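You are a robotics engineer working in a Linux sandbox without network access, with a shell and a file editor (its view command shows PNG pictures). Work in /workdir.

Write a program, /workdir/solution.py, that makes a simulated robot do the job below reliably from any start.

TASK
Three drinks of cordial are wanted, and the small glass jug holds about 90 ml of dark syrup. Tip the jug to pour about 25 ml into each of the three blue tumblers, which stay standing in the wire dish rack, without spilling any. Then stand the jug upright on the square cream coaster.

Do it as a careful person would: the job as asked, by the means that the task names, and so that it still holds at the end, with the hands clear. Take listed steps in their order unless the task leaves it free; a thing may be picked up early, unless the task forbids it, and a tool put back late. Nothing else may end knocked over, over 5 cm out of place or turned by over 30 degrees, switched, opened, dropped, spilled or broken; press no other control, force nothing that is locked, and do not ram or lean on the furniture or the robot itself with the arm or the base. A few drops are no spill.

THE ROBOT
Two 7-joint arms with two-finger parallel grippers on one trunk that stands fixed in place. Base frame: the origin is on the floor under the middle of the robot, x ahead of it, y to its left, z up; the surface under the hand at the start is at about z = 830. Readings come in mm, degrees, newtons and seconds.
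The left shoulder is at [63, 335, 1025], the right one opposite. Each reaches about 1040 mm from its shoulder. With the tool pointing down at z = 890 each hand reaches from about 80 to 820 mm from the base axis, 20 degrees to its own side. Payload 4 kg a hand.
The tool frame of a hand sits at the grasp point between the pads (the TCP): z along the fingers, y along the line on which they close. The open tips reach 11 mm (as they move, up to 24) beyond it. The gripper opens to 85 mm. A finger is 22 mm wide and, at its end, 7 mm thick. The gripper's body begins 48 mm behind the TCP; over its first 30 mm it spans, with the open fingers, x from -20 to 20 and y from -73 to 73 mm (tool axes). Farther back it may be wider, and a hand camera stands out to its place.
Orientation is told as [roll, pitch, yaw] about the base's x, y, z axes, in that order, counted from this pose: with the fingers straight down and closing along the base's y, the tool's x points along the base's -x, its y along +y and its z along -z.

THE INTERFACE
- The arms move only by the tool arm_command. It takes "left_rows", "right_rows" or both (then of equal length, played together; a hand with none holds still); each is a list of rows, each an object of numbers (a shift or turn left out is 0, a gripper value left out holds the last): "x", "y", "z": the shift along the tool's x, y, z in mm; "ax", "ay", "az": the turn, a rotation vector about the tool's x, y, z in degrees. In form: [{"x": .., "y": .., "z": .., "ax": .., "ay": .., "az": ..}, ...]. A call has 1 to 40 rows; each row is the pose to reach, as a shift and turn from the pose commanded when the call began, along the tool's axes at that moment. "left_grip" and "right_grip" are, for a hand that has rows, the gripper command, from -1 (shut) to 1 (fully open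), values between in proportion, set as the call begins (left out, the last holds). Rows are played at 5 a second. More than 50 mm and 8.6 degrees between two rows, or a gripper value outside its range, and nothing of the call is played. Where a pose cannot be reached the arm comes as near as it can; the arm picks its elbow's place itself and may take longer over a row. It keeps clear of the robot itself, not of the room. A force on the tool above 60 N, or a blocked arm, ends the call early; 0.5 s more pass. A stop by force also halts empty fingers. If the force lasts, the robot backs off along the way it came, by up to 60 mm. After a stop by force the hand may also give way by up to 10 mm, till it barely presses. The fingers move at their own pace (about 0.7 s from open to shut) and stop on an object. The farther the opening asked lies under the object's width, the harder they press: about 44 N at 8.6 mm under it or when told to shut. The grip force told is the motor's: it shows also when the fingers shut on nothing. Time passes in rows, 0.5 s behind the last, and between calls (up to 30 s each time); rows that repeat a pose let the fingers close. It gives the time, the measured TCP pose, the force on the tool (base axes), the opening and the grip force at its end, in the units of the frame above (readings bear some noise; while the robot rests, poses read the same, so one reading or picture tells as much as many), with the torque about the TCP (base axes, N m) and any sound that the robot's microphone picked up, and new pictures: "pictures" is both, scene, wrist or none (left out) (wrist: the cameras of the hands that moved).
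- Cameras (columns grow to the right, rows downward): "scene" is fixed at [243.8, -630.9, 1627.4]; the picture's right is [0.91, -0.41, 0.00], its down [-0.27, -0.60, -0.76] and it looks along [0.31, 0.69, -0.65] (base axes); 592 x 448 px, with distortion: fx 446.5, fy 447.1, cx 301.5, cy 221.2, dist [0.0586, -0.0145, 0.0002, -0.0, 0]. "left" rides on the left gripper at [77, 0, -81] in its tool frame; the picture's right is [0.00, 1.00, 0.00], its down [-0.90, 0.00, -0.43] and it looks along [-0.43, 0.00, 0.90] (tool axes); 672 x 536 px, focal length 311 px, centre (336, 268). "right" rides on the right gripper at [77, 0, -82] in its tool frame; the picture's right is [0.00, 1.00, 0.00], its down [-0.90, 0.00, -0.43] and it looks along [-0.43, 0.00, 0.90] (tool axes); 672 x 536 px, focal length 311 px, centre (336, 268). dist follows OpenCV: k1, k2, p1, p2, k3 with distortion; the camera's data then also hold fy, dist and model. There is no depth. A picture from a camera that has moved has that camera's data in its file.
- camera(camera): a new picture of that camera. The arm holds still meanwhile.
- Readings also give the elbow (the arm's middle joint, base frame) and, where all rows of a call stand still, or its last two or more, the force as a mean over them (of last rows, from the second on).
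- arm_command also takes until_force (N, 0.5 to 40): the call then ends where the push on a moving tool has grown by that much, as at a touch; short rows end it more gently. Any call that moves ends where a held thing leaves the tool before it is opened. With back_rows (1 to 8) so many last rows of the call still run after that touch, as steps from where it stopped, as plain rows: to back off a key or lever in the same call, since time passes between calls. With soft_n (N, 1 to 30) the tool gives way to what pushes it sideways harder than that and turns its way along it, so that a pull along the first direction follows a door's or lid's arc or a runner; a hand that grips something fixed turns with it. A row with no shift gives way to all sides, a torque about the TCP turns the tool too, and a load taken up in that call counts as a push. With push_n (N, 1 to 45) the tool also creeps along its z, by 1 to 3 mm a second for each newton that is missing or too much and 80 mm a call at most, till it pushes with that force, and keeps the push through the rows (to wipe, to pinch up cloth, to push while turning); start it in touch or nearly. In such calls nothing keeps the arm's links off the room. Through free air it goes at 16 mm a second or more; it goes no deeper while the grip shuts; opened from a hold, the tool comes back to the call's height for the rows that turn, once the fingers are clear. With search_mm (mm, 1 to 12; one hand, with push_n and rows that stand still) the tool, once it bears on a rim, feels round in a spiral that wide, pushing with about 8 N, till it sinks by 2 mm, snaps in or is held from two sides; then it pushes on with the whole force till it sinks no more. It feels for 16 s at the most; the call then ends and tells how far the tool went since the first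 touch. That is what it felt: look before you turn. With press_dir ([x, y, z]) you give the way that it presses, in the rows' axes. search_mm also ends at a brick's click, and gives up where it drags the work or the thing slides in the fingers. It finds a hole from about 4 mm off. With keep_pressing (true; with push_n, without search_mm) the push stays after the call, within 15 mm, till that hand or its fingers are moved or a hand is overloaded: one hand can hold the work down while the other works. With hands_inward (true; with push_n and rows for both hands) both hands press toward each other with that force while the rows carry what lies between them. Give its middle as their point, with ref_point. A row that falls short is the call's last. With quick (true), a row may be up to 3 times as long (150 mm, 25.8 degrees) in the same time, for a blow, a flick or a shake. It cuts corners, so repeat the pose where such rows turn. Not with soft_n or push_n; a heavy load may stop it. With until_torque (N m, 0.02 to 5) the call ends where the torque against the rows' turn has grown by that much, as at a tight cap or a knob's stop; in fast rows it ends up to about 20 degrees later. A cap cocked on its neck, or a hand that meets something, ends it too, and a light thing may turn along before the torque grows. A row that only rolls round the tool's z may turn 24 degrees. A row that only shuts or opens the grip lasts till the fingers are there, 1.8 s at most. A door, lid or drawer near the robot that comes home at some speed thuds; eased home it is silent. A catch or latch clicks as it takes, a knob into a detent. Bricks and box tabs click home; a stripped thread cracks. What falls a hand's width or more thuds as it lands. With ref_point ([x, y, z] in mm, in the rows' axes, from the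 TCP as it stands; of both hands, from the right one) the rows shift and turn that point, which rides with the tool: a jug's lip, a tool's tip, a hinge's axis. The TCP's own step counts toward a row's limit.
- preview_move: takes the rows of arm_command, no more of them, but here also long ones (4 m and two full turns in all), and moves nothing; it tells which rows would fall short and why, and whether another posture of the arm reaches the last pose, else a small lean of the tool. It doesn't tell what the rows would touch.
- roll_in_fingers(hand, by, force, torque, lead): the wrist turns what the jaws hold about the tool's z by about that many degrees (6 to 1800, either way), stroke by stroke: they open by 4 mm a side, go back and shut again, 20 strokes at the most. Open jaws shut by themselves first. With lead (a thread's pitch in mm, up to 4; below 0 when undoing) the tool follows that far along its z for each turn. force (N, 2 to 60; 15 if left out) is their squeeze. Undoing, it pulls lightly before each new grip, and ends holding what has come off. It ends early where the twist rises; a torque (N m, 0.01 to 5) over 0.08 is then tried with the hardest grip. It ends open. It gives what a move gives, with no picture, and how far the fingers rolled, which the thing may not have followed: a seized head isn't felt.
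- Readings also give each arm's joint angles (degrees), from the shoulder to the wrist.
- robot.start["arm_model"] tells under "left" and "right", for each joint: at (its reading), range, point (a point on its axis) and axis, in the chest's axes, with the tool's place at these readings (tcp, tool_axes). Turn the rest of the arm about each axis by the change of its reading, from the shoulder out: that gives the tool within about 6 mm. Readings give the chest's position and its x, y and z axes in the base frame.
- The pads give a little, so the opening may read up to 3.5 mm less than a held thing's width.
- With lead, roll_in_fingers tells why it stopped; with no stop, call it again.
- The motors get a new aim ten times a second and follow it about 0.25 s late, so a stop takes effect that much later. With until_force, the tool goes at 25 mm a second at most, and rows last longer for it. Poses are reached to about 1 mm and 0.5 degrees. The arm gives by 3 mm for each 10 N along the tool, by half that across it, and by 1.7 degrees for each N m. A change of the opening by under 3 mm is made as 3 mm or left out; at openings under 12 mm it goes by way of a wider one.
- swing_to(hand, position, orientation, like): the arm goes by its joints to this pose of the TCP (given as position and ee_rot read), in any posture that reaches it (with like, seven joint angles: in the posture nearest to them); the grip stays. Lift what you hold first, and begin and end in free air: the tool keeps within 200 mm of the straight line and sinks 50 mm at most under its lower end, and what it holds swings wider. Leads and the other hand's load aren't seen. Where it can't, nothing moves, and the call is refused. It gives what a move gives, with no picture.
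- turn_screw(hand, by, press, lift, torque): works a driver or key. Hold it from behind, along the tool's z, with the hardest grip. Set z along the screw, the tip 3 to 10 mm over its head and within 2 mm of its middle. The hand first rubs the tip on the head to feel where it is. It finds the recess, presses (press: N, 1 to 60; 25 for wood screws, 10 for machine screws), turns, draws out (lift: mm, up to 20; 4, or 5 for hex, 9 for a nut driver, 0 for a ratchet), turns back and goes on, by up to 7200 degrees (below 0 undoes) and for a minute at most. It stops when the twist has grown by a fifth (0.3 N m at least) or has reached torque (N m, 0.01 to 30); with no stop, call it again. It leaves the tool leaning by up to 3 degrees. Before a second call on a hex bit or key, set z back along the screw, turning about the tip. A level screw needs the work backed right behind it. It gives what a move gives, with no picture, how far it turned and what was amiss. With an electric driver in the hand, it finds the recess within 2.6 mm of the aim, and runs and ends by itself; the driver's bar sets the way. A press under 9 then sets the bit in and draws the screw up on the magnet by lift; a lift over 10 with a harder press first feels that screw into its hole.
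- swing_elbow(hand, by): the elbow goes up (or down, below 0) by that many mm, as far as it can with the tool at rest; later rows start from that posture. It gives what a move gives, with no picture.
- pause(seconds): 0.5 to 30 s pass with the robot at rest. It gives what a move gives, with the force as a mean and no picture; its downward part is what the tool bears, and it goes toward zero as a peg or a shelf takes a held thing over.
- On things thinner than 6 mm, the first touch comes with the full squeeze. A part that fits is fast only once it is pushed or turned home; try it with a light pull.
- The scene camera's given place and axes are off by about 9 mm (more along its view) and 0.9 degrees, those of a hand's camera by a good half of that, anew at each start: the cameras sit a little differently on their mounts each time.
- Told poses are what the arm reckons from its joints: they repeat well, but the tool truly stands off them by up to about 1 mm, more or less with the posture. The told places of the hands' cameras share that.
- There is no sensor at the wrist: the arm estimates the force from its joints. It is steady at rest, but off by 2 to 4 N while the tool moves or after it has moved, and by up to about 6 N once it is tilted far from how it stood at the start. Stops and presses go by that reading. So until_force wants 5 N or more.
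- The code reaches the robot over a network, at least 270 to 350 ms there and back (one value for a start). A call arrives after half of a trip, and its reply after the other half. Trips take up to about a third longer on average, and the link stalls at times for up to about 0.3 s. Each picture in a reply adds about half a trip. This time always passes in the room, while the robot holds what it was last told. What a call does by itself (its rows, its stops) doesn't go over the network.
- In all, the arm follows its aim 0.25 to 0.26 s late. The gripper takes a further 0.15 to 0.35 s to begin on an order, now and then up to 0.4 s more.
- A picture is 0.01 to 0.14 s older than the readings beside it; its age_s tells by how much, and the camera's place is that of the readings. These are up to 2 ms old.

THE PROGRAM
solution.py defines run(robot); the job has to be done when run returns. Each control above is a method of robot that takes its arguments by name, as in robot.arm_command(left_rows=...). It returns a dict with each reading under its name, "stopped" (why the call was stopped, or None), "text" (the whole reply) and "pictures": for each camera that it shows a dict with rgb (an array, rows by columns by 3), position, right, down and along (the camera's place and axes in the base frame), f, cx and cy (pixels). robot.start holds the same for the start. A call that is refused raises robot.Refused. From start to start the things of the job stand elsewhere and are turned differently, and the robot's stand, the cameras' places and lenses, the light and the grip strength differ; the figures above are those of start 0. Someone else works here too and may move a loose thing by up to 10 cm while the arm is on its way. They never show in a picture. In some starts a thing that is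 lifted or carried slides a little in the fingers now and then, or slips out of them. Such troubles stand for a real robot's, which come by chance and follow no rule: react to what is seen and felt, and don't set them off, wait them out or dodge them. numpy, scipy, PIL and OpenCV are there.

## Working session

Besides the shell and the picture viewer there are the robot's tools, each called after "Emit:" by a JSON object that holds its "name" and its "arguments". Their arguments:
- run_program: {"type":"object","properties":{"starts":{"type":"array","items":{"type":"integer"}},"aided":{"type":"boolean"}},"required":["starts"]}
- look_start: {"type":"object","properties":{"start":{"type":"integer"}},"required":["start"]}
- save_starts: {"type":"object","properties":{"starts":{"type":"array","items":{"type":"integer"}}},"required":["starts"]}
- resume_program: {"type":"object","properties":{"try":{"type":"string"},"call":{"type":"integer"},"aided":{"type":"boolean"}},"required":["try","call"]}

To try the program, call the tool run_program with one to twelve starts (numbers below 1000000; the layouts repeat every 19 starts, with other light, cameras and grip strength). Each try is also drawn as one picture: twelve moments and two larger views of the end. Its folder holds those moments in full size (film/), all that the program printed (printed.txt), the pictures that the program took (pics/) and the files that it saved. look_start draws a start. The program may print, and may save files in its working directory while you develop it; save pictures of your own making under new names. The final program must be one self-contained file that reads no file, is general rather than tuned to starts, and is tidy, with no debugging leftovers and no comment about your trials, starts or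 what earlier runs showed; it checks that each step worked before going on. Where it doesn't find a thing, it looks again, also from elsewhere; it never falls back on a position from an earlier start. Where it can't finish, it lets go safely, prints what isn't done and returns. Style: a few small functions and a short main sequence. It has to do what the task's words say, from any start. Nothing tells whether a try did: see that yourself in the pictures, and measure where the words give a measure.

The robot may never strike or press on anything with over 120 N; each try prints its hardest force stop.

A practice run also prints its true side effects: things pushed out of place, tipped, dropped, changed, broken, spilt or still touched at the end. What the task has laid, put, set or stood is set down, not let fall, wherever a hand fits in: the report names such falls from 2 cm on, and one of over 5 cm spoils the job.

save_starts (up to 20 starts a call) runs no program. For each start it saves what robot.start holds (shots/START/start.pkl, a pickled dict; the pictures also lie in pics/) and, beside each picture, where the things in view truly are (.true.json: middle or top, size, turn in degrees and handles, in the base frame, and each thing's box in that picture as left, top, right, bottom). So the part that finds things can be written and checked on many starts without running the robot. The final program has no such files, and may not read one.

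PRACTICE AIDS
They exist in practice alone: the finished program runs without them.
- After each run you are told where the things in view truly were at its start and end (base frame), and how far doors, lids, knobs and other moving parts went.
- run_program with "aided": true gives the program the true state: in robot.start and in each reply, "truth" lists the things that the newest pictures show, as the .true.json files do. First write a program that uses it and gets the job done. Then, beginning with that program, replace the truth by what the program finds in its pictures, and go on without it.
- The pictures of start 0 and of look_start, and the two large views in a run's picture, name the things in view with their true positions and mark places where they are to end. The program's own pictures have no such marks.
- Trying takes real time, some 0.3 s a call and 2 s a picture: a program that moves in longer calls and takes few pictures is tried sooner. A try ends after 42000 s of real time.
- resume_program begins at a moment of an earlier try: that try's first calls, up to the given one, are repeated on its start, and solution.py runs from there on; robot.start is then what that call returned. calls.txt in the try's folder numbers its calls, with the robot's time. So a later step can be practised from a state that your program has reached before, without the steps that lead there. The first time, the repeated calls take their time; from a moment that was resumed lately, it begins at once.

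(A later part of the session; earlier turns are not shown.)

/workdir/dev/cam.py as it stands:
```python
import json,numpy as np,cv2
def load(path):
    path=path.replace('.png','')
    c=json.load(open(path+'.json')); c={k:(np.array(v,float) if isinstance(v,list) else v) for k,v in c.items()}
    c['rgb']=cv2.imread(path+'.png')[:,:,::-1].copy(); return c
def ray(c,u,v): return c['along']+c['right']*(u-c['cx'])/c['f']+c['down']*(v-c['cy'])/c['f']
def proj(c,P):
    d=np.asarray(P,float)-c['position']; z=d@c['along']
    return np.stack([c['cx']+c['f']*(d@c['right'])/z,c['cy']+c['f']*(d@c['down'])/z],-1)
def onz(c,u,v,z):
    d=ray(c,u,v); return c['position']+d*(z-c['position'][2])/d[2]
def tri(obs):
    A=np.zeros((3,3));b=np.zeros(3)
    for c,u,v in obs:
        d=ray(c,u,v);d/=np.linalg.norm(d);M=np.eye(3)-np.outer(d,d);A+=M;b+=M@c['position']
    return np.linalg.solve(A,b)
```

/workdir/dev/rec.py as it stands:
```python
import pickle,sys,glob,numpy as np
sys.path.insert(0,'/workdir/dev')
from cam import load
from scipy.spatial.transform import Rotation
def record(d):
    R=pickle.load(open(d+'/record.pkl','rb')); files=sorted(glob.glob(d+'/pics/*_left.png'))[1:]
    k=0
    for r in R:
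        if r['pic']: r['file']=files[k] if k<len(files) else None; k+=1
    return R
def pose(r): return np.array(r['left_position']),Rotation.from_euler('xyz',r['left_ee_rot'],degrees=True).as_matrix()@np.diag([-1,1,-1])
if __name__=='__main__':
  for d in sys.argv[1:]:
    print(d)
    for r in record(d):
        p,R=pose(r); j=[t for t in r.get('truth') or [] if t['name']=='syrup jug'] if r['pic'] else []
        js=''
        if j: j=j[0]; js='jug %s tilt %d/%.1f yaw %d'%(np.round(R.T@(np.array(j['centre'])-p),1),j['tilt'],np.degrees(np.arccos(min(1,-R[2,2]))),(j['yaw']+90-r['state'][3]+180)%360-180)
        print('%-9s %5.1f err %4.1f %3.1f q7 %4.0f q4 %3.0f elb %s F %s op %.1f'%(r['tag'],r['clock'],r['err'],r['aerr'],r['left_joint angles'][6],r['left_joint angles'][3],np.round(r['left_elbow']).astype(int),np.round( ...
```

```bash
cd /workdir; python3 - <<'EOF'
import sys; sys.path.insert(0,'dev')
from rec import *
import pickle
for d in ('017_start8','016_start5','017_start15'):
  for r in record('runs/'+d)[:13]:
    print(r['tag'],r['left_joint angles'],r['left_elbow'],r['left_position'],np.round(r['state'][3:]))
  print()
for n in range(19):
    s=pickle.load(open(f'shots/{n}/start.pkl','rb')); print(n,s['left_joint angles'],s['right_position'],s['right_joint angles'])
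EOF
```

```text
tumblers [175.5, -43.6, 91.8, 74.1, 73.6, 89.8, 110.9] [346.1, 340.9, 1334.0] [589.5, 40.9, 1127.7] [-1. 35.]
back [175.2, -44.3, 90.2, 74.5, 74.7, 90.7, 109.7] [349.1, 342.0, 1330.0] [588.2, 41.7, 1128.4] [30.  0.]
orbit0 [152.1, -43.4, 91.5, 110.5, 45.2, 74.4, 43.7] [317.1, 452.9, 1335.0] [386.5, 157.4, 944.5] [61.  0.]
orbit1 [161.3, -22.0, 110.1, 116.5, 24.7, 57.7, -24.2] [208.2, 365.7, 1416.9] [324.6, 121.9, 943.8] [141.   0.]
orbit2 [171.4, -26.3, 115.9, 110.1, 27.0, 60.9, -107.6] [242.0, 342.9, 1403.9] [341.7, 87.5, 943.5] [221.   0.]
hover [172.5, -24.2, 121.8, 110.3, 24.4, 58.8, -147.4] [228.0, 337.0, 1411.0] [353.2, 98.2, 940.3] [266.   0.]
down [175.7, -33.5, 123.2, 116.3, 37.2, 50.3, -159.4] [288.1, 331.9, 1378.9] [353.9, 98.0, 870.5] [266.   0.]
grip [175.1, -33.3, 123.0, 116.6, 37.0, 49.9, -159.1] [287.2, 334.0, 1378.8] [353.6, 98.7, 870.9] [266.  -0.]
lift [162.9, -22.3, 108.7, 102.4, 22.2, 71.3, -146.3] [211.1, 361.9, 1417.0] [354.5, 98.3, 1009.8] [266.   0.]
carry [162.5, -52.0, 83.1, 80.7, 52.9, 101.3, 101.3] [376.2, 418.1, 1289.0] [479.8, 129.6, 1045.0] [9. 0.]
stage [171.4, -53.0, 91.9, 77.3, 81.3, 85.4, 111.3] [390.0, 368.1, 1283.2] [647.1, 71.9, 1053.0] [-1. 30.]
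over0 [175.4, -60.1, 100.2, 66.3, 97.4, 71.9, 115.4] [422.0, 345.9, 1239.9] [789.1, 70.1, 1039.9] [-1. 44.]
pour0 [172.6, -59.2, 103.1, 79.4, 111.4, 67.0, 99.8] [417.1, 363.0, 1245.9] [790.8, 69.1, 1042.3] [-1. 55.]

high [25.5, 18.4, -12.3, 85.9, 3.8, 76.1, 138.1] [181.2, 278.8, 1425.0] [416.2, 83.9, 1039.9] [4. 0.]
orbit0 [25.7, 22.1, -12.7, 96.2, 5.7, 62.4, 136.0] [204.1, 267.0, 1415.1] [413.3, 83.9, 959.6] [4. 0.]
orbit1 [42.1, 9.4, 5.9, 113.4, -1.3, 57.3, 20.2] [115.1, 288.0, 1439.9] [325.3, 127.6, 960.5] [124.   0.]
orbit2 [63.7, 18.7, 20.8, 101.8, -7.2, 60.8, -104.5] [126.1, 209.9, 1423.0] [331.3, 28.0, 959.3] [244.   0.]
up [32.7, 38.9, -25.7, 51.3, 15.8, 92.6, 107.4] [284.1, 194.0, 1353.8] [469.8, -59.4, 1061.0] [20.  0.]
tumblers [28.3, 26.9, -18.5, 72.9, 41.4, 55.3, 122.7] [229.0, 246.2, 1401.0] [637.9, 9.6, 1118.0] [-1. 40.]
back [33.7, 38.7, -23.9, 51.4, 15.0, 92.4, 107.8] [281.1, 190.0, 1355.0] [469.6, -60.5, 1059.3] [20.  0.]
turn [45.3, 12.7, 2.2, 109.2, -1.1, 58.0, -42.4] [129.0, 268.1, 1434.9] [319.7, 79.1, 959.8] [180.   0.]
hover [42.3, 17.6, 3.2, 106.4, -1.2, 56.1, -38.9] [158.1, 248.2, 1426.1] [357.4, 80.3, 940.4] [180.   0.]
hover2 [42.8, 18.0, 3.2, 107.0, -0.6, 55.3, -39.3] [159.0, 245.0, 1424.9] [355.7, 80.2, 935.0] [180.   0.]
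down [43.3, 24.0, 4.4, 112.6, -2.6, 43.5, -37.2] [188.9, 216.0, 1409.2] [356.0, 79.8, 871.1] [180.   0.]
grip [43.3, 23.9, 4.5, 112.6, -2.6, 43.5, -37.5] [187.8, 216.0, 1408.9] [356.2, 79.7, 871.5] [180.   0.]
lift [43.5, 13.0, 4.6, 98.6, -1.1, 68.4, -38.8] [133.0, 268.3, 1435.1] [356.6, 80.7, 1009.3] [180.   0.]

tumblers [42.2, 34.6, -7.8, 55.5, 28.9, 64.6, 133.5] [240.1, 174.1, 1371.9] [617.6, -90.5, 1118.6] [-8. 35.]
back [39.6, 32.3, -7.3, 60.2, 4.0, 87.6, 103.8] [236.1, 191.0, 1380.8] [450.2, -40.0, 1059.5] [30.  0.]
orbit0 [42.2, 25.4, -6.1, 93.8, 3.2, 60.8, 86.4] [197.0, 213.0, 1405.0] [373.0, 0.6, 943.7] [44.  0.]
orbit1 [62.2, 21.7, 10.5, 99.6, -4.8, 59.2, 5.9] [138.1, 194.0, 1414.9] [303.9, -17.9, 943.8] [124.   0.]
orbit2 [76.4, 27.2, 29.2, 93.7, -14.5, 63.0, -67.9] [112.0, 142.1, 1398.1] [309.7, -54.0, 943.7] [204.   0.]
hover [79.9, 29.2, 37.8, 93.7, -19.3, 63.8, -91.0] [102.9, 126.2, 1390.2] [324.6, -48.0, 940.4] [234.   0.]
down [77.6, 34.5, 34.5, 99.4, -23.4, 53.5, -87.6] [118.1, 96.0, 1370.0] [324.5, -47.7, 871.1] [234.   0.]
grip [77.6, 34.5, 34.5, 99.4, -23.3, 53.5, -87.6] [118.1, 96.0, 1370.0] [324.7, -47.6, 871.2] [234.  -0.]
lift [80.9, 25.2, 39.5, 85.9, -16.1, 74.8, -93.8] [96.0, 151.1, 1404.0] [324.6, -47.6, 1009.9] [234.   0.]
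carry [30.6, 29.3, -8.3, 68.0, 3.8, 82.9, 139.4] [238.9, 230.0, 1392.0] [479.4, 29.7, 1044.7] [2. 0.]
stage [34.0, 33.9, -5.2, 65.9, 21.5, 55.5, 141.9] [257.0, 202.8, 1374.0] [648.2, -15.7, 1053.7] [-8. 30.]
over0 [32.5, 46.9, -0.6, 52.0, 25.6, 43.6, 141.8] [322.0, 168.8, 1313.1] [789.1, -33.6, 1038.9] [-8. 44.]
pour0 [40.8, 43.2, 12.7, 68.3, 37.5, 22.8, 123.6] [282.1, 145.9, 1331.1] [790.0, -34.1, 1042.4] [-8. 55.]

0 [29.8, 4.2, -2.8, 74.1, 0.2, 101.6, 147.5] [355.3, -122.8, 1197.8] [33.5, 7.3, -1.6, 70.7, 0.2, 102.0, 145.0]
1 [31.4, 6.1, -1.8, 67.3, 0.2, 106.6, 146.8] [338.7, -165.4, 1197.9] [30.3, 2.1, -0.1, 76.5, 0.0, 101.4, 149.6]
2 [36.4, 12.1, -2.0, 59.9, 0.4, 108.0, 141.8] [315.4, -204.9, 1197.7] [45.5, -3.9, 17.7, 82.2, 1.2, 101.5, 152.5]
3 [28.9, 8.0, -7.8, 69.9, 1.1, 102.0, 143.6] [342.4, -155.3, 1198.4] [31.2, 3.3, -0.3, 75.2, 0.1, 101.6, 148.4]
4 [28.8, 3.9, -3.4, 74.7, 0.2, 101.5, 147.8] [328.7, -182.5, 1198.0] [36.2, -0.4, 7.6, 79.1, 0.0, 101.4, 151.5]
5 [22.6, 4.6, -10.9, 73.9, 0.9, 101.6, 146.7] [365.5, -89.4, 1224.1] [36.1, 12.3, -2.7, 59.6, 0.6, 108.0, 141.4]
6 [29.3, 0.5, 0.2, 78.2, 0.0, 101.4, 150.9] [333.0, -174.0, 1198.5] [29.0, 0.8, -0.5, 77.8, 0.0, 101.3, 150.6]
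7 [27.4, 2.3, -3.3, 76.4, 0.2, 101.4, 149.6] [329.7, -180.7, 1197.8] [31.0, 0.0, 2.3, 78.7, 0.0, 101.3, 151.4]
8 [126.8, -29.8, 69.1, 77.8, 29.8, 110.9, 131.0] [369.6, -68.8, 1219.0] [35.8, 14.8, -6.4, 57.3, 1.7, 107.9, 138.6]
9 [27.9, 5.7, -6.3, 72.7, 0.6, 101.7, 146.0] [325.3, -190.2, 1198.7] [39.9, -1.7, 12.0, 80.1, 0.2, 101.3, 152.1]
10 [23.0, 4.5, -10.5, 74.0, 0.8, 101.5, 146.8] [357.9, -116.0, 1198.0] [34.0, 8.2, -1.9, 69.7, 0.3, 102.2, 144.2]
11 [30.4, 8.0, -5.2, 65.5, 0.7, 106.5, 144.7] [343.7, -153.2, 1197.9] [31.4, 3.6, -0.3, 75.0, 0.0, 101.5, 148.3]
12 [33.4, 13.1, -8.3, 63.6, 1.9, 103.3, 139.0] [326.7, -186.8, 1197.7] [39.9, -1.0, 11.6, 79.7, 0.2, 101.4, 151.7]
13 [33.2, 10.2, -5.1, 67.3, 0.9, 102.5, 142.0] [320.7, -195.8, 1197.6] [26.9, -2.0, -0.1, 80.6, 0.0, 101.4, 153.2]
14 [28.5, 7.6, -7.7, 70.5, 1.0, 102.0, 144.1] [336.9, -167.3, 1197.8] [30.3, 1.8, 0.1, 76.8, 0.0, 101.4, 149.8]
15 [27.1, 6.6, -8.2, 71.6, 1.0, 101.9, 145.0] [324.5, -190.4, 1198.1] [39.9, -1.6, 11.8, 80.2, 0.3, 101.4, 152.0]
16 [32.4, -0.5, 4.0, 79.2, 0.0, 101.4, 151.7] [350.0, -137.7, 1198.0] [29.9, 5.6, -3.9, 72.7, 0.4, 101.7, 146.3]
17 [27.0, 2.8, -4.4, 75.9, 0.3, 101.4, 148.9] [346.6, -148.5, 1198.7] [31.9, 4.2, -0.3, 74.2, 0.1, 101.5, 147.8]
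18 [33.0, 12.8, -8.4, 64.1, 1.9, 103.2, 139.3] [377.5, -262.0, 1198.0] [-52.0, 17.9, -90.2, 74.8, 18.6, 104.4, 146.7]
```

```bash
cd /workdir; ls; ls dev; cat dev/core.py; cat dev/a2.py
```

```text
dev
pics
runs
shots
solution.py
start0
tab.py
a1.py
a2.py
base.py
c1.py
cam.py
common.py
core.py
e1.py
e2.py
e3.py
e4.py
e5.py
e6.py
e7.py
e8.py
geo.py
jv.py
m1.py
m2.py
m3.py
m4.py
m5.py
mont.py
pr.sh
rec.py
see.py
side.py
t1.py
import cv2
import numpy as np
from scipy.optimize import least_squares
from scipy.spatial.transform import Rotation

COUNTER = 830.0
SHOULDER = np.array([63.0, 335.0, 1025.0])
DOWN = np.diag([-1.0, 1.0, -1.0])
CAMERA = np.array([77.0, 0.0, -81.0])
JUG_HEIGHT = 80.0
GRIP_DEPTH = 39.0
LIP = np.array([22.3, 0.0, -GRIP_DEPTH])


def unit(angle):
    return np.array([np.cos(np.radians(angle)), np.sin(np.radians(angle)), 0.0])


def heading(point):
    return np.degrees(np.arctan2(point[1] - SHOULDER[1], point[0] - SHOULDER[0]))


def axes(yaw, tilt):
    return Rotation.from_euler("yz", [-tilt, yaw], degrees=True).as_matrix() @ DOWN


def read_pose(reply, side):
    turn = Rotation.from_euler("xyz", reply[side + "_ee_rot"], degrees=True).as_matrix()
    return np.array(reply[side + "_position"], float), turn @ DOWN


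def rows_for(reply, side, poses):
    origin, frame = read_pose(reply, side)
    names = ("x", "y", "z", "ax", "ay", "az")
    turns = [Rotation.from_matrix(frame.T @ tool).as_rotvec(degrees=True) for _, tool in poses]
    return [dict(zip(names, map(float, [*(frame.T @ (tcp - origin)), *turn])))
            for (tcp, _), turn in zip(poses, turns)]


class Hand:
    def __init__(self, robot):
        self.robot, self.reply, self.offset = robot, robot.start, np.zeros(3)

    def state(self, ref=np.zeros(3)):
        tcp, frame = read_pose(self.reply, "left")
        yaw = np.degrees(np.arctan2(-frame[0, 1], frame[1, 1]))
        yaw = heading(tcp) + (yaw - heading(tcp)) % 360
        tilt = np.degrees(np.arctan2(frame[:, 2] @ unit(yaw), -frame[2, 2]))
        return np.array([*(tcp + frame @ ref), yaw, tilt])

    def play(self, states, ref=np.zeros(3), look=False, **options):
        poses = [(s[:3] - axes(*s[3:]) @ ref, axes(*s[3:])) for s in states]
        for first in range(0, len(poses), 40):
            if look and first + 40 >= len(poses):
                options["pictures"] = "wrist"
            rows = rows_for(self.reply, "left", poses[first:first + 40])
            self.reply = self.robot.arm_command(left_rows=rows, **options)
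            LOG(self.reply, states[min(first + 39, len(poses) - 1)], poses[min(first + 39, len(poses) - 1)])
            if self.reply["stopped"]:
                return False
        return True

    def move(self, point, yaw, tilt=0.0, ref=np.zeros(3), mm=38.0, deg=8.0, **options):
        start, goal = self.state(ref), np.array([*point, yaw, tilt])
        turn = np.hypot(*(goal - start)[3:])
        way = np.linalg.norm((goal - start)[:3]) + np.radians(turn) * np.linalg.norm(ref)
        steps = np.r_[0.3, 0.7, np.ones(max(0, int(np.ceil(max(way / mm, turn / deg))) - 2)), 0.7, 0.3]
        shares = np.cumsum(steps) / steps.sum()
        return self.play(start + np.outer(shares, goal - start), ref, **options)

    def grip(self, command, **options):
        return self.play([self.state()] * 6, left_grip=command, **options)


def park_right(robot):
    tcp, _ = read_pose(robot.start, "right")
    goal = np.array([420.0, -520.0, 1200.0])
    poses = [(tcp + (goal - tcp) * k, axes(-60 * k, 0)) for k in np.linspace(0, 1, 15)[1:]]
    return robot.arm_command(right_rows=rows_for(robot.start, "right", poses))

import pickle
RECORD = []; TAG = ['']
def LOG(r, state, pose):
    p, R = read_pose(r, 'left')
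    rec = {k: v for k, v in r.items() if k != 'pictures'}
    rec.update(tag=TAG[0], state=np.array(state), pic='left' in (r.get('pictures') or {}), err=np.linalg.norm(p - pose[0]), aerr=np.degrees(Rotation.from_matrix(R.T @ pose[1]).magnitude()))
    RECORD.append(rec); pickle.dump(RECORD, open('record.pkl', 'wb'))
def tag(t): TAG[0] = t
def truth(r, name): return [t for t in r['truth'] if t['name'] == name]
KEPT = ([0, 4, 13, 24, 38, 56, 67.5, 78.5, 91, 105], [110, 100, 91, 85, 78, 70, 65, 60, 53, 44])
def tilt_for(v): return float(np.interp(v, *KEPT))
def tjug(r):
    j=truth(r,'syrup jug')[0]; phi=j['yaw']+90; return np.array(j['centre'])-11.5*unit(phi)+[0,0,40],phi
def lip_state(rim,tilt,back=12.):
    yaw=heading(rim)+20
    return np.array([*(rim-back*unit(yaw)+[0,0,np.interp(tilt,[30,48,76,100],[84,58,58,78])]),yaw,tilt])
def run(robot):
    H=Hand(robot); park_right(robot); r=robot.start
    jug,phi=tjug(r); h=heading(jug)
    tum=sorted([np.array(t['centre'])+[0,0,75] for t in truth(r,'plastic tumbler')],key=lambda p:-p[1])
    co=np.array(truth(r,'pulp coaster')[0]['centre'])+[0,0,1]
    tag('tumblers'); H.move(tum[1]+[-140,20,130],heading(tum[1])+25,35,look=True)
    tag('back'); H.move([450,-40,1060],30)
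    for k in range(3):
        for n,(a,off) in enumerate(((100,10),(180,40),(260,60))):
            tag('orbit%d'%n); H.move(jug+[0,0,115],h+a,ref=CAMERA-[off,0,0],look=True); jug,phi=tjug(H.reply)
        yaw=h+np.clip((phi-h)%360,35,325)
        tag('hover'); H.move(jug+[0,0,30],yaw,look=True); jug,phi=tjug(H.reply)
        tag('down'); H.move(jug-[0,0,GRIP_DEPTH],yaw,mm=10,until_force=10)
        tag('grip'); H.grip(0,look=True)
        tag('lift'); ok=H.move(jug+[0,0,100],yaw,mm=15,look=True)
        if ok: break
        tag('lost'); H.grip(1); H.move(jug+[0,0,100],yaw,look=True); jug,phi=tjug(H.reply)
    tag('carry'); H.move([480,tum[0][1]+60,1045],heading(tum[0])+30,mm=25,look=True)
    v=90; tilt=tilt_for(v)-10
    s=lip_state(tum[0],30,150); tag('stage'); H.move(s[:3]+[0,0,5],*s[3:],ref=LIP,mm=20,deg=4)
    for k,T in enumerate(tum):
        s=lip_state(T,tilt); tag('over%d'%k); ok=H.move(s[:3],*s[3:],ref=LIP,mm=14,deg=2,look=True)
        if not ok: print('stopped',H.reply['text']); return
        v-=25; end=tilt_for(v)
        tilts=np.r_[np.linspace(tilt,end,23)[1:],[end]*13,np.linspace(end,end-11,6)[1:]]; tilt=end-11
        tag('pour%d'%k); H.play([lip_state(T,t) for t in tilts],LIP,look=True)
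    s=lip_state(tum[2],45,170); tag('away'); H.move(s[:3]+[0,0,30],*s[3:],ref=LIP,mm=25,deg=5)
    tag('front'); H.move([500,co[1],1030],60,mm=30,deg=6)
    tag('coaster'); H.move(co+45*unit(60)+[0,0,170],60,look=True)
    co=np.array(truth(H.reply,'pulp coaster')[0]['centre'])+[0,0,1]
    tag('above'); H.move(co+[0,0,170],60)
    tag('low'); H.move(co+[0,0,41+20],60,mm=20,look=True)
    tag('set'); H.move(co+[0,0,41-8],60,mm=3,until_force=6)
    tag('open'); H.grip(1)
    tag('rise'); H.move(co+[0,0,150],60,mm=15,look=True)
    tag('check'); H.move(co+[0,0,210],60,ref=CAMERA-[20,0,0],look=True)
    tag('home'); H.move([470,200,1100],30)
```

```bash
cd /workdir; cat dev/see.py; cat dev/t1.py; cat dev/rec.py; cat dev/cam.py; cat dev/jv.py; cat dev/mont.py; cat dev/c1.py; ls runs
```

```text
import cv2
import numpy as np
from scipy.ndimage import map_coordinates
from scipy.optimize import least_squares
COUNTER=830.; SHOULDER = np.array([63.0, 335.0, 1025.0]); JUG_HEIGHT=80.; RIM=COUNTER+JUG_HEIGHT; REACH=715.
def unit(angle):
    a = np.radians(angle)
    return np.stack([np.cos(a), np.sin(a), 0 * a], -1)

def sample(picture, points, image=None):
    """Pixel values where points of the base frame show; NaN outside the picture."""
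    image = picture["rgb"].astype(np.float32) if image is None else image
    offsets = points - picture["position"]
    scale = picture["f"] / np.maximum(offsets @ picture["along"], 1e-3)
    u = (picture["cx"] + scale * (offsets @ picture["right"])).astype(np.float32)
    v = (picture["cy"] + scale * (offsets @ picture["down"])).astype(np.float32)
    flat = (-1, u.shape[-1])
    values = cv2.remap(image, u.reshape(flat), v.reshape(flat), cv2.INTER_LINEAR, borderValue=(np.nan,) * 4)
    return values.reshape(u.shape + image.shape[2:])

def grid(centre, *spans):
    """Points about a centre; each span is (half width, step) along x, y and z."""
    ticks = [np.arange(-half, half + step / 2, step) for half, step in spans] + [[0.0]] * (3 - len(spans))
    return centre + np.stack(np.meshgrid(*ticks, indexing="ij"), -1).squeeze()

def shade(picture):
    return np.log(cv2.GaussianBlur(picture["rgb"][:, :, 1].astype(np.float32), (0, 0), 0.7) + 8)

def disc(radius):
    return cv2.getStructuringElement(cv2.MORPH_ELLIPSE, (2 * radius + 1,) * 2)

def spot_jug(picture):
    points = grid(np.array([450.0, 0.0, RIM - 15]), (260, 2), (500, 2))
    view = np.nan_to_num(sample(picture, points, shade(picture)), nan=0.0)
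    darkest = cv2.dilate(cv2.GaussianBlur(view, (0, 0), 1), disc(5))
    hollow = cv2.GaussianBlur(cv2.morphologyEx(view, cv2.MORPH_CLOSE, disc(20)) - darkest, (0, 0), 2)
    hollow[np.linalg.norm((points - SHOULDER)[..., :2], axis=-1) > REACH] = 0
    best = np.unravel_index(hollow.argmax(), hollow.shape)
    return points[best]+[0,0,15], hollow[best], hollow, points

def ring_score(picture, image, centres):
    spokes = unit(np.arange(0, 360, 7.5))
    inner, ring, outer = (sample(picture, centres[:, None] + r * spokes, image) for r in (17.9, 20.8, 23.7))
    edges = np.clip(ring - inner, -0.0, 0.8) + np.minimum(abs(ring - outer), 0.3)
    return np.nan_to_num((edges - 2 * abs(ring - np.median(ring, 1, keepdims=True))).mean(1), nan=-9)

def find_rim(picture, guess, span=24):
    image=shade(picture)
    for spans in ([(span, 1), (span, 1), (8, 4)], [(2.4, 0.3), (2.4, 0.3), (4, 0.5)]):
        centres = grid(guess, *spans).reshape(-1, 3)
        scores = ring_score(picture, image, centres)
        guess = centres[scores.argmax()]
    return guess, scores.max()
import sys,json,time; sys.path.insert(0,'dev')
from cam import load; from see import *; from rec import record; from jv import tjug
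for n in range(19):
    T=json.load(open(f'shots/{n}/pics/000_right.true.json')); j,phi=tjug({'truth':T['things']}); s=''
    for cam in ('right','left'):
        c=load(f'shots/{n}/pics/000_{cam}'); p,sc,h,P=spot_jug(c); h[np.linalg.norm(P-p,axis=-1)<60]=0
        s+=' | %s %.2f 2nd %.2f at %s'%(np.round(p-j)[:2],sc,h.max(),P.reshape(-1,3)[h.argmax()][:2])
    print(n,s)
for d in ['runs/016_start5','runs/016_start14']:
    for r in record(d):
        if r['tag'] in 'high orbit0 orbit1 orbit2 turn hover rise check'.split():
            c=load(r['file']); j,phi=tjug(r); t=time.time(); p,s=find_rim(c,j+[5,5,0]); 
            from rec import pose
            q,sc,_,_=spot_jug(c)
            print(r['tag'],np.round(pose(r)[1].T@(p-j),1),'%.2f'%s,np.round(q-j),'%.2f'%sc,'%.2f'%(time.time()-t))
import glob
for n in range(8):
    c=load(f'runs/008_start{n}/pics/002_left'); j,phi=tjug({'truth':json.load(open(f'shots/{n}/pics/000_right.true.json'))['things']})
    p,s=find_rim(c,j); print(n,np.round(p-j,1),'%.2f'%s)
import pickle,sys,glob,numpy as np
sys.path.insert(0,'/workdir/dev')
from cam import load
from scipy.spatial.transform import Rotation
def record(d):
    R=pickle.load(open(d+'/record.pkl','rb')); files=sorted(glob.glob(d+'/pics/*_left.png'))[1:]
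    k=0
    for r in R:
        if r['pic']: r['file']=files[k] if k<len(files) else None; k+=1
    return R
def pose(r): return np.array(r['left_position']),Rotation.from_euler('xyz',r['left_ee_rot'],degrees=True).as_matrix()@np.diag([-1,1,-1])
if __name__=='__main__':
  for d in sys.argv[1:]:
    print(d)
    for r in record(d):
        p,R=pose(r); j=[t for t in r.get('truth') or [] if t['name']=='syrup jug'] if r['pic'] else []
        js=''
        if j: j=j[0]; js='jug %s tilt %d/%.1f yaw %d'%(np.round(R.T@(np.array(j['centre'])-p),1),j['tilt'],np.degrees(np.arccos(min(1,-R[2,2]))),(j['yaw']+90-r['state'][3]+180)%360-180)
        print('%-9s %5.1f err %4.1f %3.1f q7 %4.0f q4 %3.0f elb %s F %s op %.1f'%(r['tag'],r['clock'],r['err'],r['aerr'],r['left_joint angles'][6],r['left_joint angles'][3],np.round(r['left_elbow']).astype(int),np.round(r['left_ft_force']).astype(int),r['left_opening']),js,r['stopped'] or '')
import json,numpy as np,cv2
def load(path):
    path=path.replace('.png','')
    c=json.load(open(path+'.json')); c={k:(np.array(v,float) if isinstance(v,list) else v) for k,v in c.items()}
    c['rgb']=cv2.imread(path+'.png')[:,:,::-1].copy(); return c
def ray(c,u,v): return c['along']+c['right']*(u-c['cx'])/c['f']+c['down']*(v-c['cy'])/c['f']
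def proj(c,P):
    d=np.asarray(P,float)-c['position']; z=d@c['along']
    return np.stack([c['cx']+c['f']*(d@c['right'])/z,c['cy']+c['f']*(d@c['down'])/z],-1)
def onz(c,u,v,z):
    d=ray(c,u,v); return c['position']+d*(z-c['position'][2])/d[2]
def tri(obs):
    A=np.zeros((3,3));b=np.zeros(3)
    for c,u,v in obs:
        d=ray(c,u,v);d/=np.linalg.norm(d);M=np.eye(3)-np.outer(d,d);A+=M;b+=M@c['position']
    return np.linalg.solve(A,b)
import sys; sys.path.insert(0,'dev')
from cam import *; from rec import record
def tjug(r):
    j=[t for t in r['truth'] if t['name']=='syrup jug'][0]; phi=np.radians(j['yaw']+90)
    return np.array(j['centre'])+[-11.5*np.cos(phi),-11.5*np.sin(phi),40],j['yaw']+90
if __name__=='__main__':
    tags=sys.argv[1].split(','); rows=[]
    for d in sys.argv[2:]:
        ims=[]
        R=record(d)
        for t in tags:
            r=[r for r in R if r['tag']==t and r['pic']][0]; c=load(r['file'])
            S=3; g=np.arange(-52,52,1/S); X,Y=np.meshgrid(g,g)
            P=tjug(r)[0]+np.stack([X,-Y,0*X],-1); uv=proj(c,P).astype(np.float32)
            im=cv2.remap(c['rgb'][:,:,::-1].copy(),uv[...,0],uv[...,1],cv2.INTER_CUBIC); ims.append((255*(im/255.)**.5).astype(np.uint8))
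        rows.append(np.hstack(ims))
    cv2.imwrite('pics/a.png',np.vstack(rows))
import sys
from PIL import Image
# usage: mont.py out cols scale crop(l,t,r,b or -) files...
out,cols,sc,crop=sys.argv[1],int(sys.argv[2]),float(sys.argv[3]),sys.argv[4]
ims=[Image.open(f).convert('RGB') for f in sys.argv[5:]]
if crop!='-': ims=[i.crop(tuple(map(int,crop.split(',')))) for i in ims]
ims=[i.resize((int(i.width*sc),int(i.height*sc)),Image.LANCZOS) for i in ims]
w=max(i.width for i in ims);h=max(i.height for i in ims)
M=Image.new('RGB',(w*cols,h*((len(ims)+cols-1)//cols)))
for k,i in enumerate(ims): M.paste(i,((k%cols)*w,(k//cols)*h))
M.save(out)
def tip(H,lip,yaw,a,b):
    tilts=np.r_[np.linspace(a,b,23)[1:],[b]*13,np.linspace(b,b-11,6)[1:]]
    H.play([np.array([*lip,yaw,t]) for t in tilts],LIP)
def run(robot):
    H=Hand(robot); lip=[520,330,1060]; a=44
    H.move(lip,25,0,LIP); H.move(lip,25,a,LIP,mm=15,deg=3)
    for b in ENDS:
        H.play([H.state(LIP)]*2,LIP)
        tip(H,lip,25,a,b); a=b-11
    H.play([H.state(LIP)]*5,LIP)
    print(H.reply['left_opening'],H.state())
002_start0
003_start0
004_start0
005_start0
005_start3
006_start0
007_start0
008_start0
008_start1
008_start2
008_start3
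008_start4
008_start5
008_start6
008_start7
009_start1
010_start1
011_start1
012_start1
013_start1
014_start1
015_start1
016_start14
016_start5
017_start0
017_start15
017_start2
017_start3
017_start6
017_start8
```

```bash
cd /workdir; python dev/rec.py runs/017_start0 | cut -c1-150; ls runs/017_start0/pics; python dev/mont.py pics/m.png 3 0.9 - shots/0/pics/000_right.png shots/0/pics/000_left.png shots/0/pics/000_scene.png shots/8/pics/000_right.png shots/8/pics/000_left.png shots/8/pics/000_scene.png
```

```text
runs/017_start0
tumblers    7.1 err  0.5 0.2 q7  138 q4  52 elb [ 254  174 1364] F [ 0 -1  0] op 85.3 jug [ 370.9 -189.3   43.9] tilt 0/34.9 yaw -148 
back        9.6 err  0.8 0.5 q7  106 q4  61 elb [ 226  184 1383] F [0 1 1] op 85.3  
orbit0     12.0 err  0.7 0.4 q7   87 q4  50 elb [ 258   83 1303] F [0 1 1] op 85.3 jug [78.4  2.5 73.8] tilt 0/0.4 yaw 168 
orbit1     15.4 err  0.6 0.1 q7    8 q4  61 elb [ 181   63 1326] F [-1  0  0] op 85.3 jug [36.8 11.3 74.4] tilt 0/0.1 yaw 88 
orbit2     18.8 err  1.0 0.1 q7  -68 q4  50 elb [ 164   17 1286] F [-2  1  0] op 85.3 jug [ 6.1  1.8 73.1] tilt 0/0.0 yaw 8 
hover      20.5 err  1.2 0.1 q7  -74 q4  50 elb [ 173   16 1281] F [-1  1  1] op 85.3 jug [-12.6   0.2  70.2] tilt 0/0.1 yaw 0 
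down       24.4 err  1.2 0.1 q7  -71 q4  57 elb [ 169   -1 1261] F [0 0 1] op 85.3  
grip       26.4 err  0.4 0.1 q7  -71 q4  57 elb [ 169   -1 1261] F [0 0 2] op 55.8 jug [-11.5   0.3   1.4] tilt 0/0.1 yaw 0 
lift       29.8 err  0.5 0.1 q7  -77 q4  38 elb [ 185   25 1287] F [ 0 -1 -2] op 55.8 jug [-11.5   1.1   1.2] tilt 0/0.1 yaw 0 
carry      36.4 err  1.0 0.3 q7  141 q4  74 elb [ 220  247 1405] F [-1 -1 -1] op 55.8 jug [-12.2   0.7   1. ] tilt 0/0.2 yaw 0 
stage      40.1 err  1.0 0.2 q7  146 q4  60 elb [ 279  200 1360] F [-2  0 -1] op 55.8  
over0      43.5 err  0.7 0.1 q7  147 q4  44 elb [ 348  174 1289] F [ 1 -2 -2] op 55.8 jug [-11.5   0.6   1.5] tilt 44/43.5 yaw 0 
pour0      52.5 err  0.5 0.5 q7  131 q4  62 elb [ 311  151 1312] F [ 0  0 -2] op 55.8 jug [-11.4  -0.1   1.3] tilt 55/55.4 yaw 0 
over1      55.8 err  1.2 0.2 q7  136 q4  50 elb [ 323  125 1281] F [ 0  1 -1] op 55.8 jug [-12.1   0.2   1.4] tilt 55/55.1 yaw 0 
pour1      65.5 err  0.8 0.1 q7  116 q4  63 elb [ 281   77 1279] F [ 2 -1  0] op 55.8 jug [-11.2   0.4   0.7] tilt 66/66.0 yaw 0 
over2      68.8 err  1.1 0.1 q7  120 q4  50 elb [ 300   70 1252] F [ 2 -1 -1] op 55.8 jug [-11.8   0.3   1. ] tilt 66/66.1 yaw 0 
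pour2      78.6 err  1.7 0.2 q7   95 q4  61 elb [ 242  -13 1187] F [ 2 -1 -1] op 55.8 jug [-11.1  -0.    0.5] tilt 79/78.9 yaw 0 
away       81.5 err  1.6 0.2 q7  135 q4  64 elb [ 242  141 1354] F [ 0 -2  0] op 55.8  
front      86.0 err  1.4 0.4 q7  125 q4  87 elb [ 199  304 1421] F [-1  1 -1] op 55.8  
coaster    88.5 err  1.6 0.2 q7  127 q4  28 elb [ 402  331 1270] F [-1  2 -1] op 55.8 jug [-11.5   1.    1.2] tilt 0/0.2 yaw 5 
above      90.3 err  0.6 0.5 q7  126 q4  40 elb [ 375  301 1302] F [0 0 0] op 55.8  
low        92.7 err  1.3 0.1 q7  127 q4  55 elb [ 386  291 1288] F [-1  2  1] op 55.8 jug [-11.8   1.5   1.5] tilt 0/0.1 yaw 5 
set        95.9 err  8.8 0.4 q7  128 q4  56 elb [ 391  293 1282] F [0 1 1] op 55.8  stopped in row 11 (left hand): the force on the tool changed by as
open       98.5 err  0.1 0.0 q7  128 q4  56 elb [ 391  293 1282] F [0 1 1] op 85.3  
rise      101.3 err  1.1 0.1 q7  125 q4  43 elb [ 375  302 1303] F [-1  0 -1] op 85.3 jug [-10.3   0.2 110.8] tilt 0/0.1 yaw 5 
check     103.2 err  1.1 0.1 q7  128 q4  34 elb [ 405  334 1265] F [-1  0  1] op 85.3 jug [45.6  0.3 88. ] tilt 0/0.1 yaw 5 
home      106.4 err  1.3 0.3 q7  136 q4  78 elb [ 169  287 1429] F [-1  0  1] op 85.3  
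000_left.json
000_left.png
000_right.json
000_right.png
000_scene.json
000_scene.png
002_left.json
002_left.png
005_left.json
005_left.png
006_left.json
006_left.png
008_left.json
008_left.png
009_left.json
009_left.png
012_left.json
012_left.png
014_left.json
014_left.png
015_left.json
015_left.png
018_left.json
018_left.png
020_left.json
020_left.png
022_left.json
022_left.png
023_left.json
023_left.png
025_left.json
025_left.png
026_left.json
026_left.png
031_left.json
031_left.png
033_left.json
033_left.png
038_left.json
038_left.png
039_left.json
039_left.png
```

View /workdir/pics/m.png

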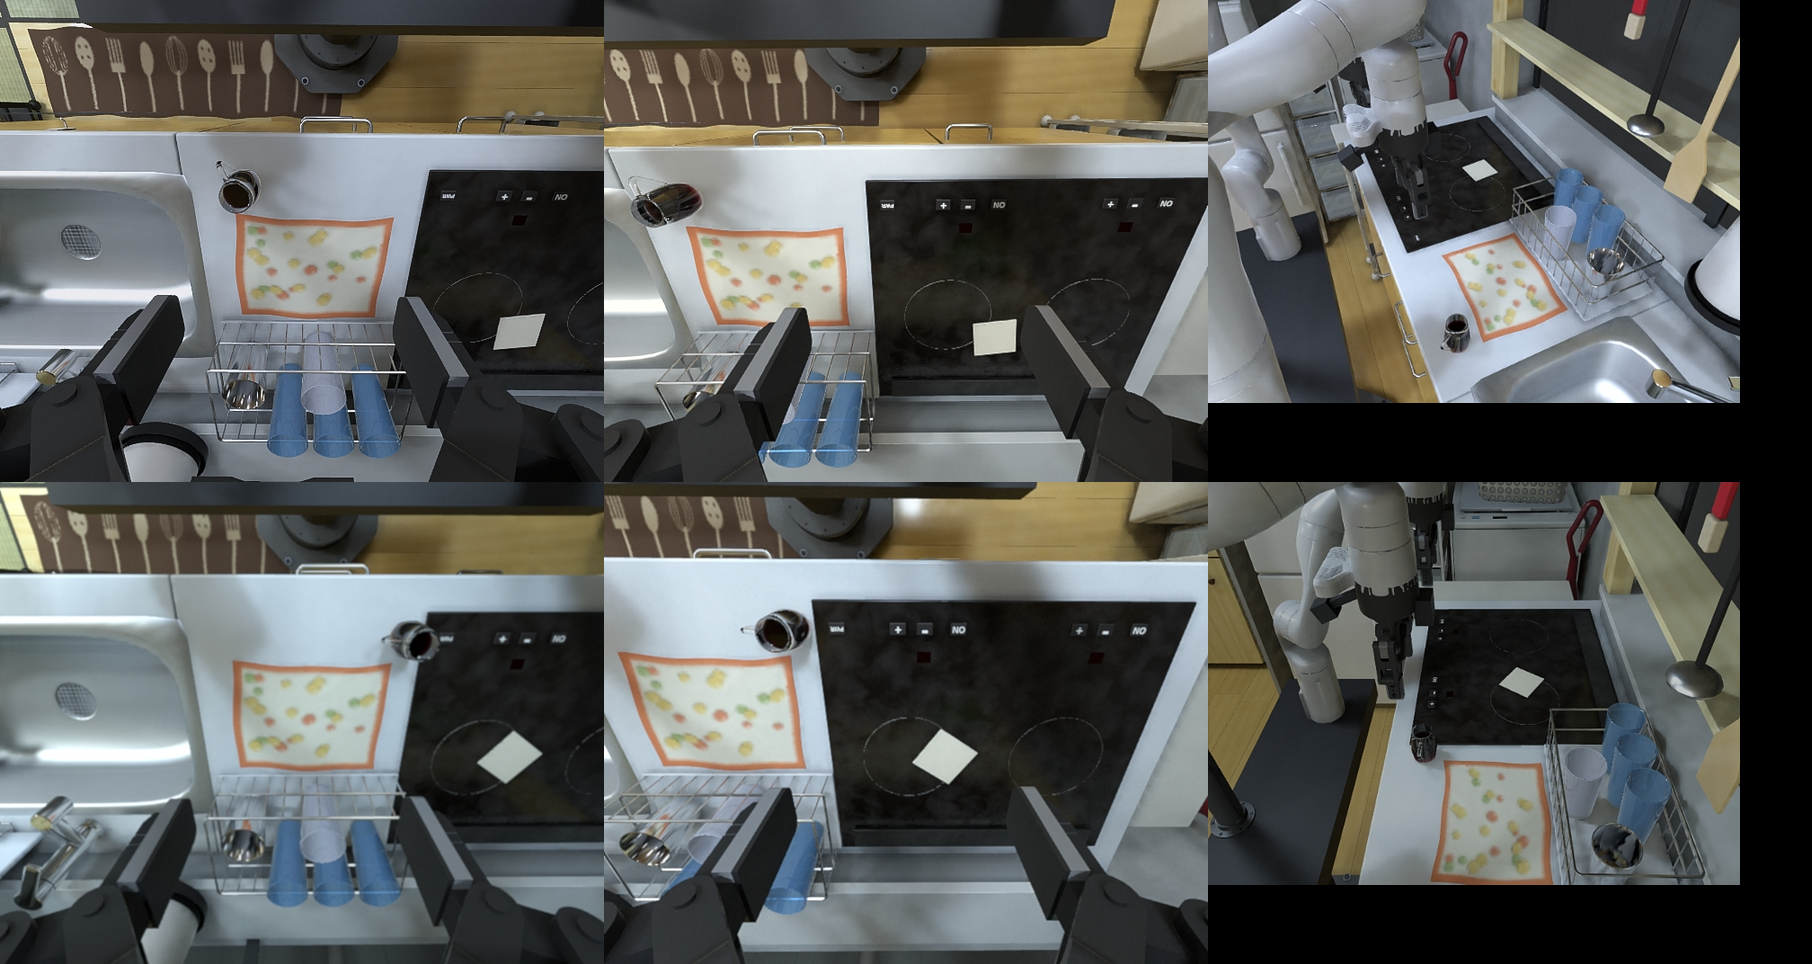

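```bash
cd /workdir; python dev/mont.py pics/m.png 4 0.7 - $(ls runs/017_start6/pics/*_left.png | tail -n +2 | head -20)
```

```text
(no output)
```

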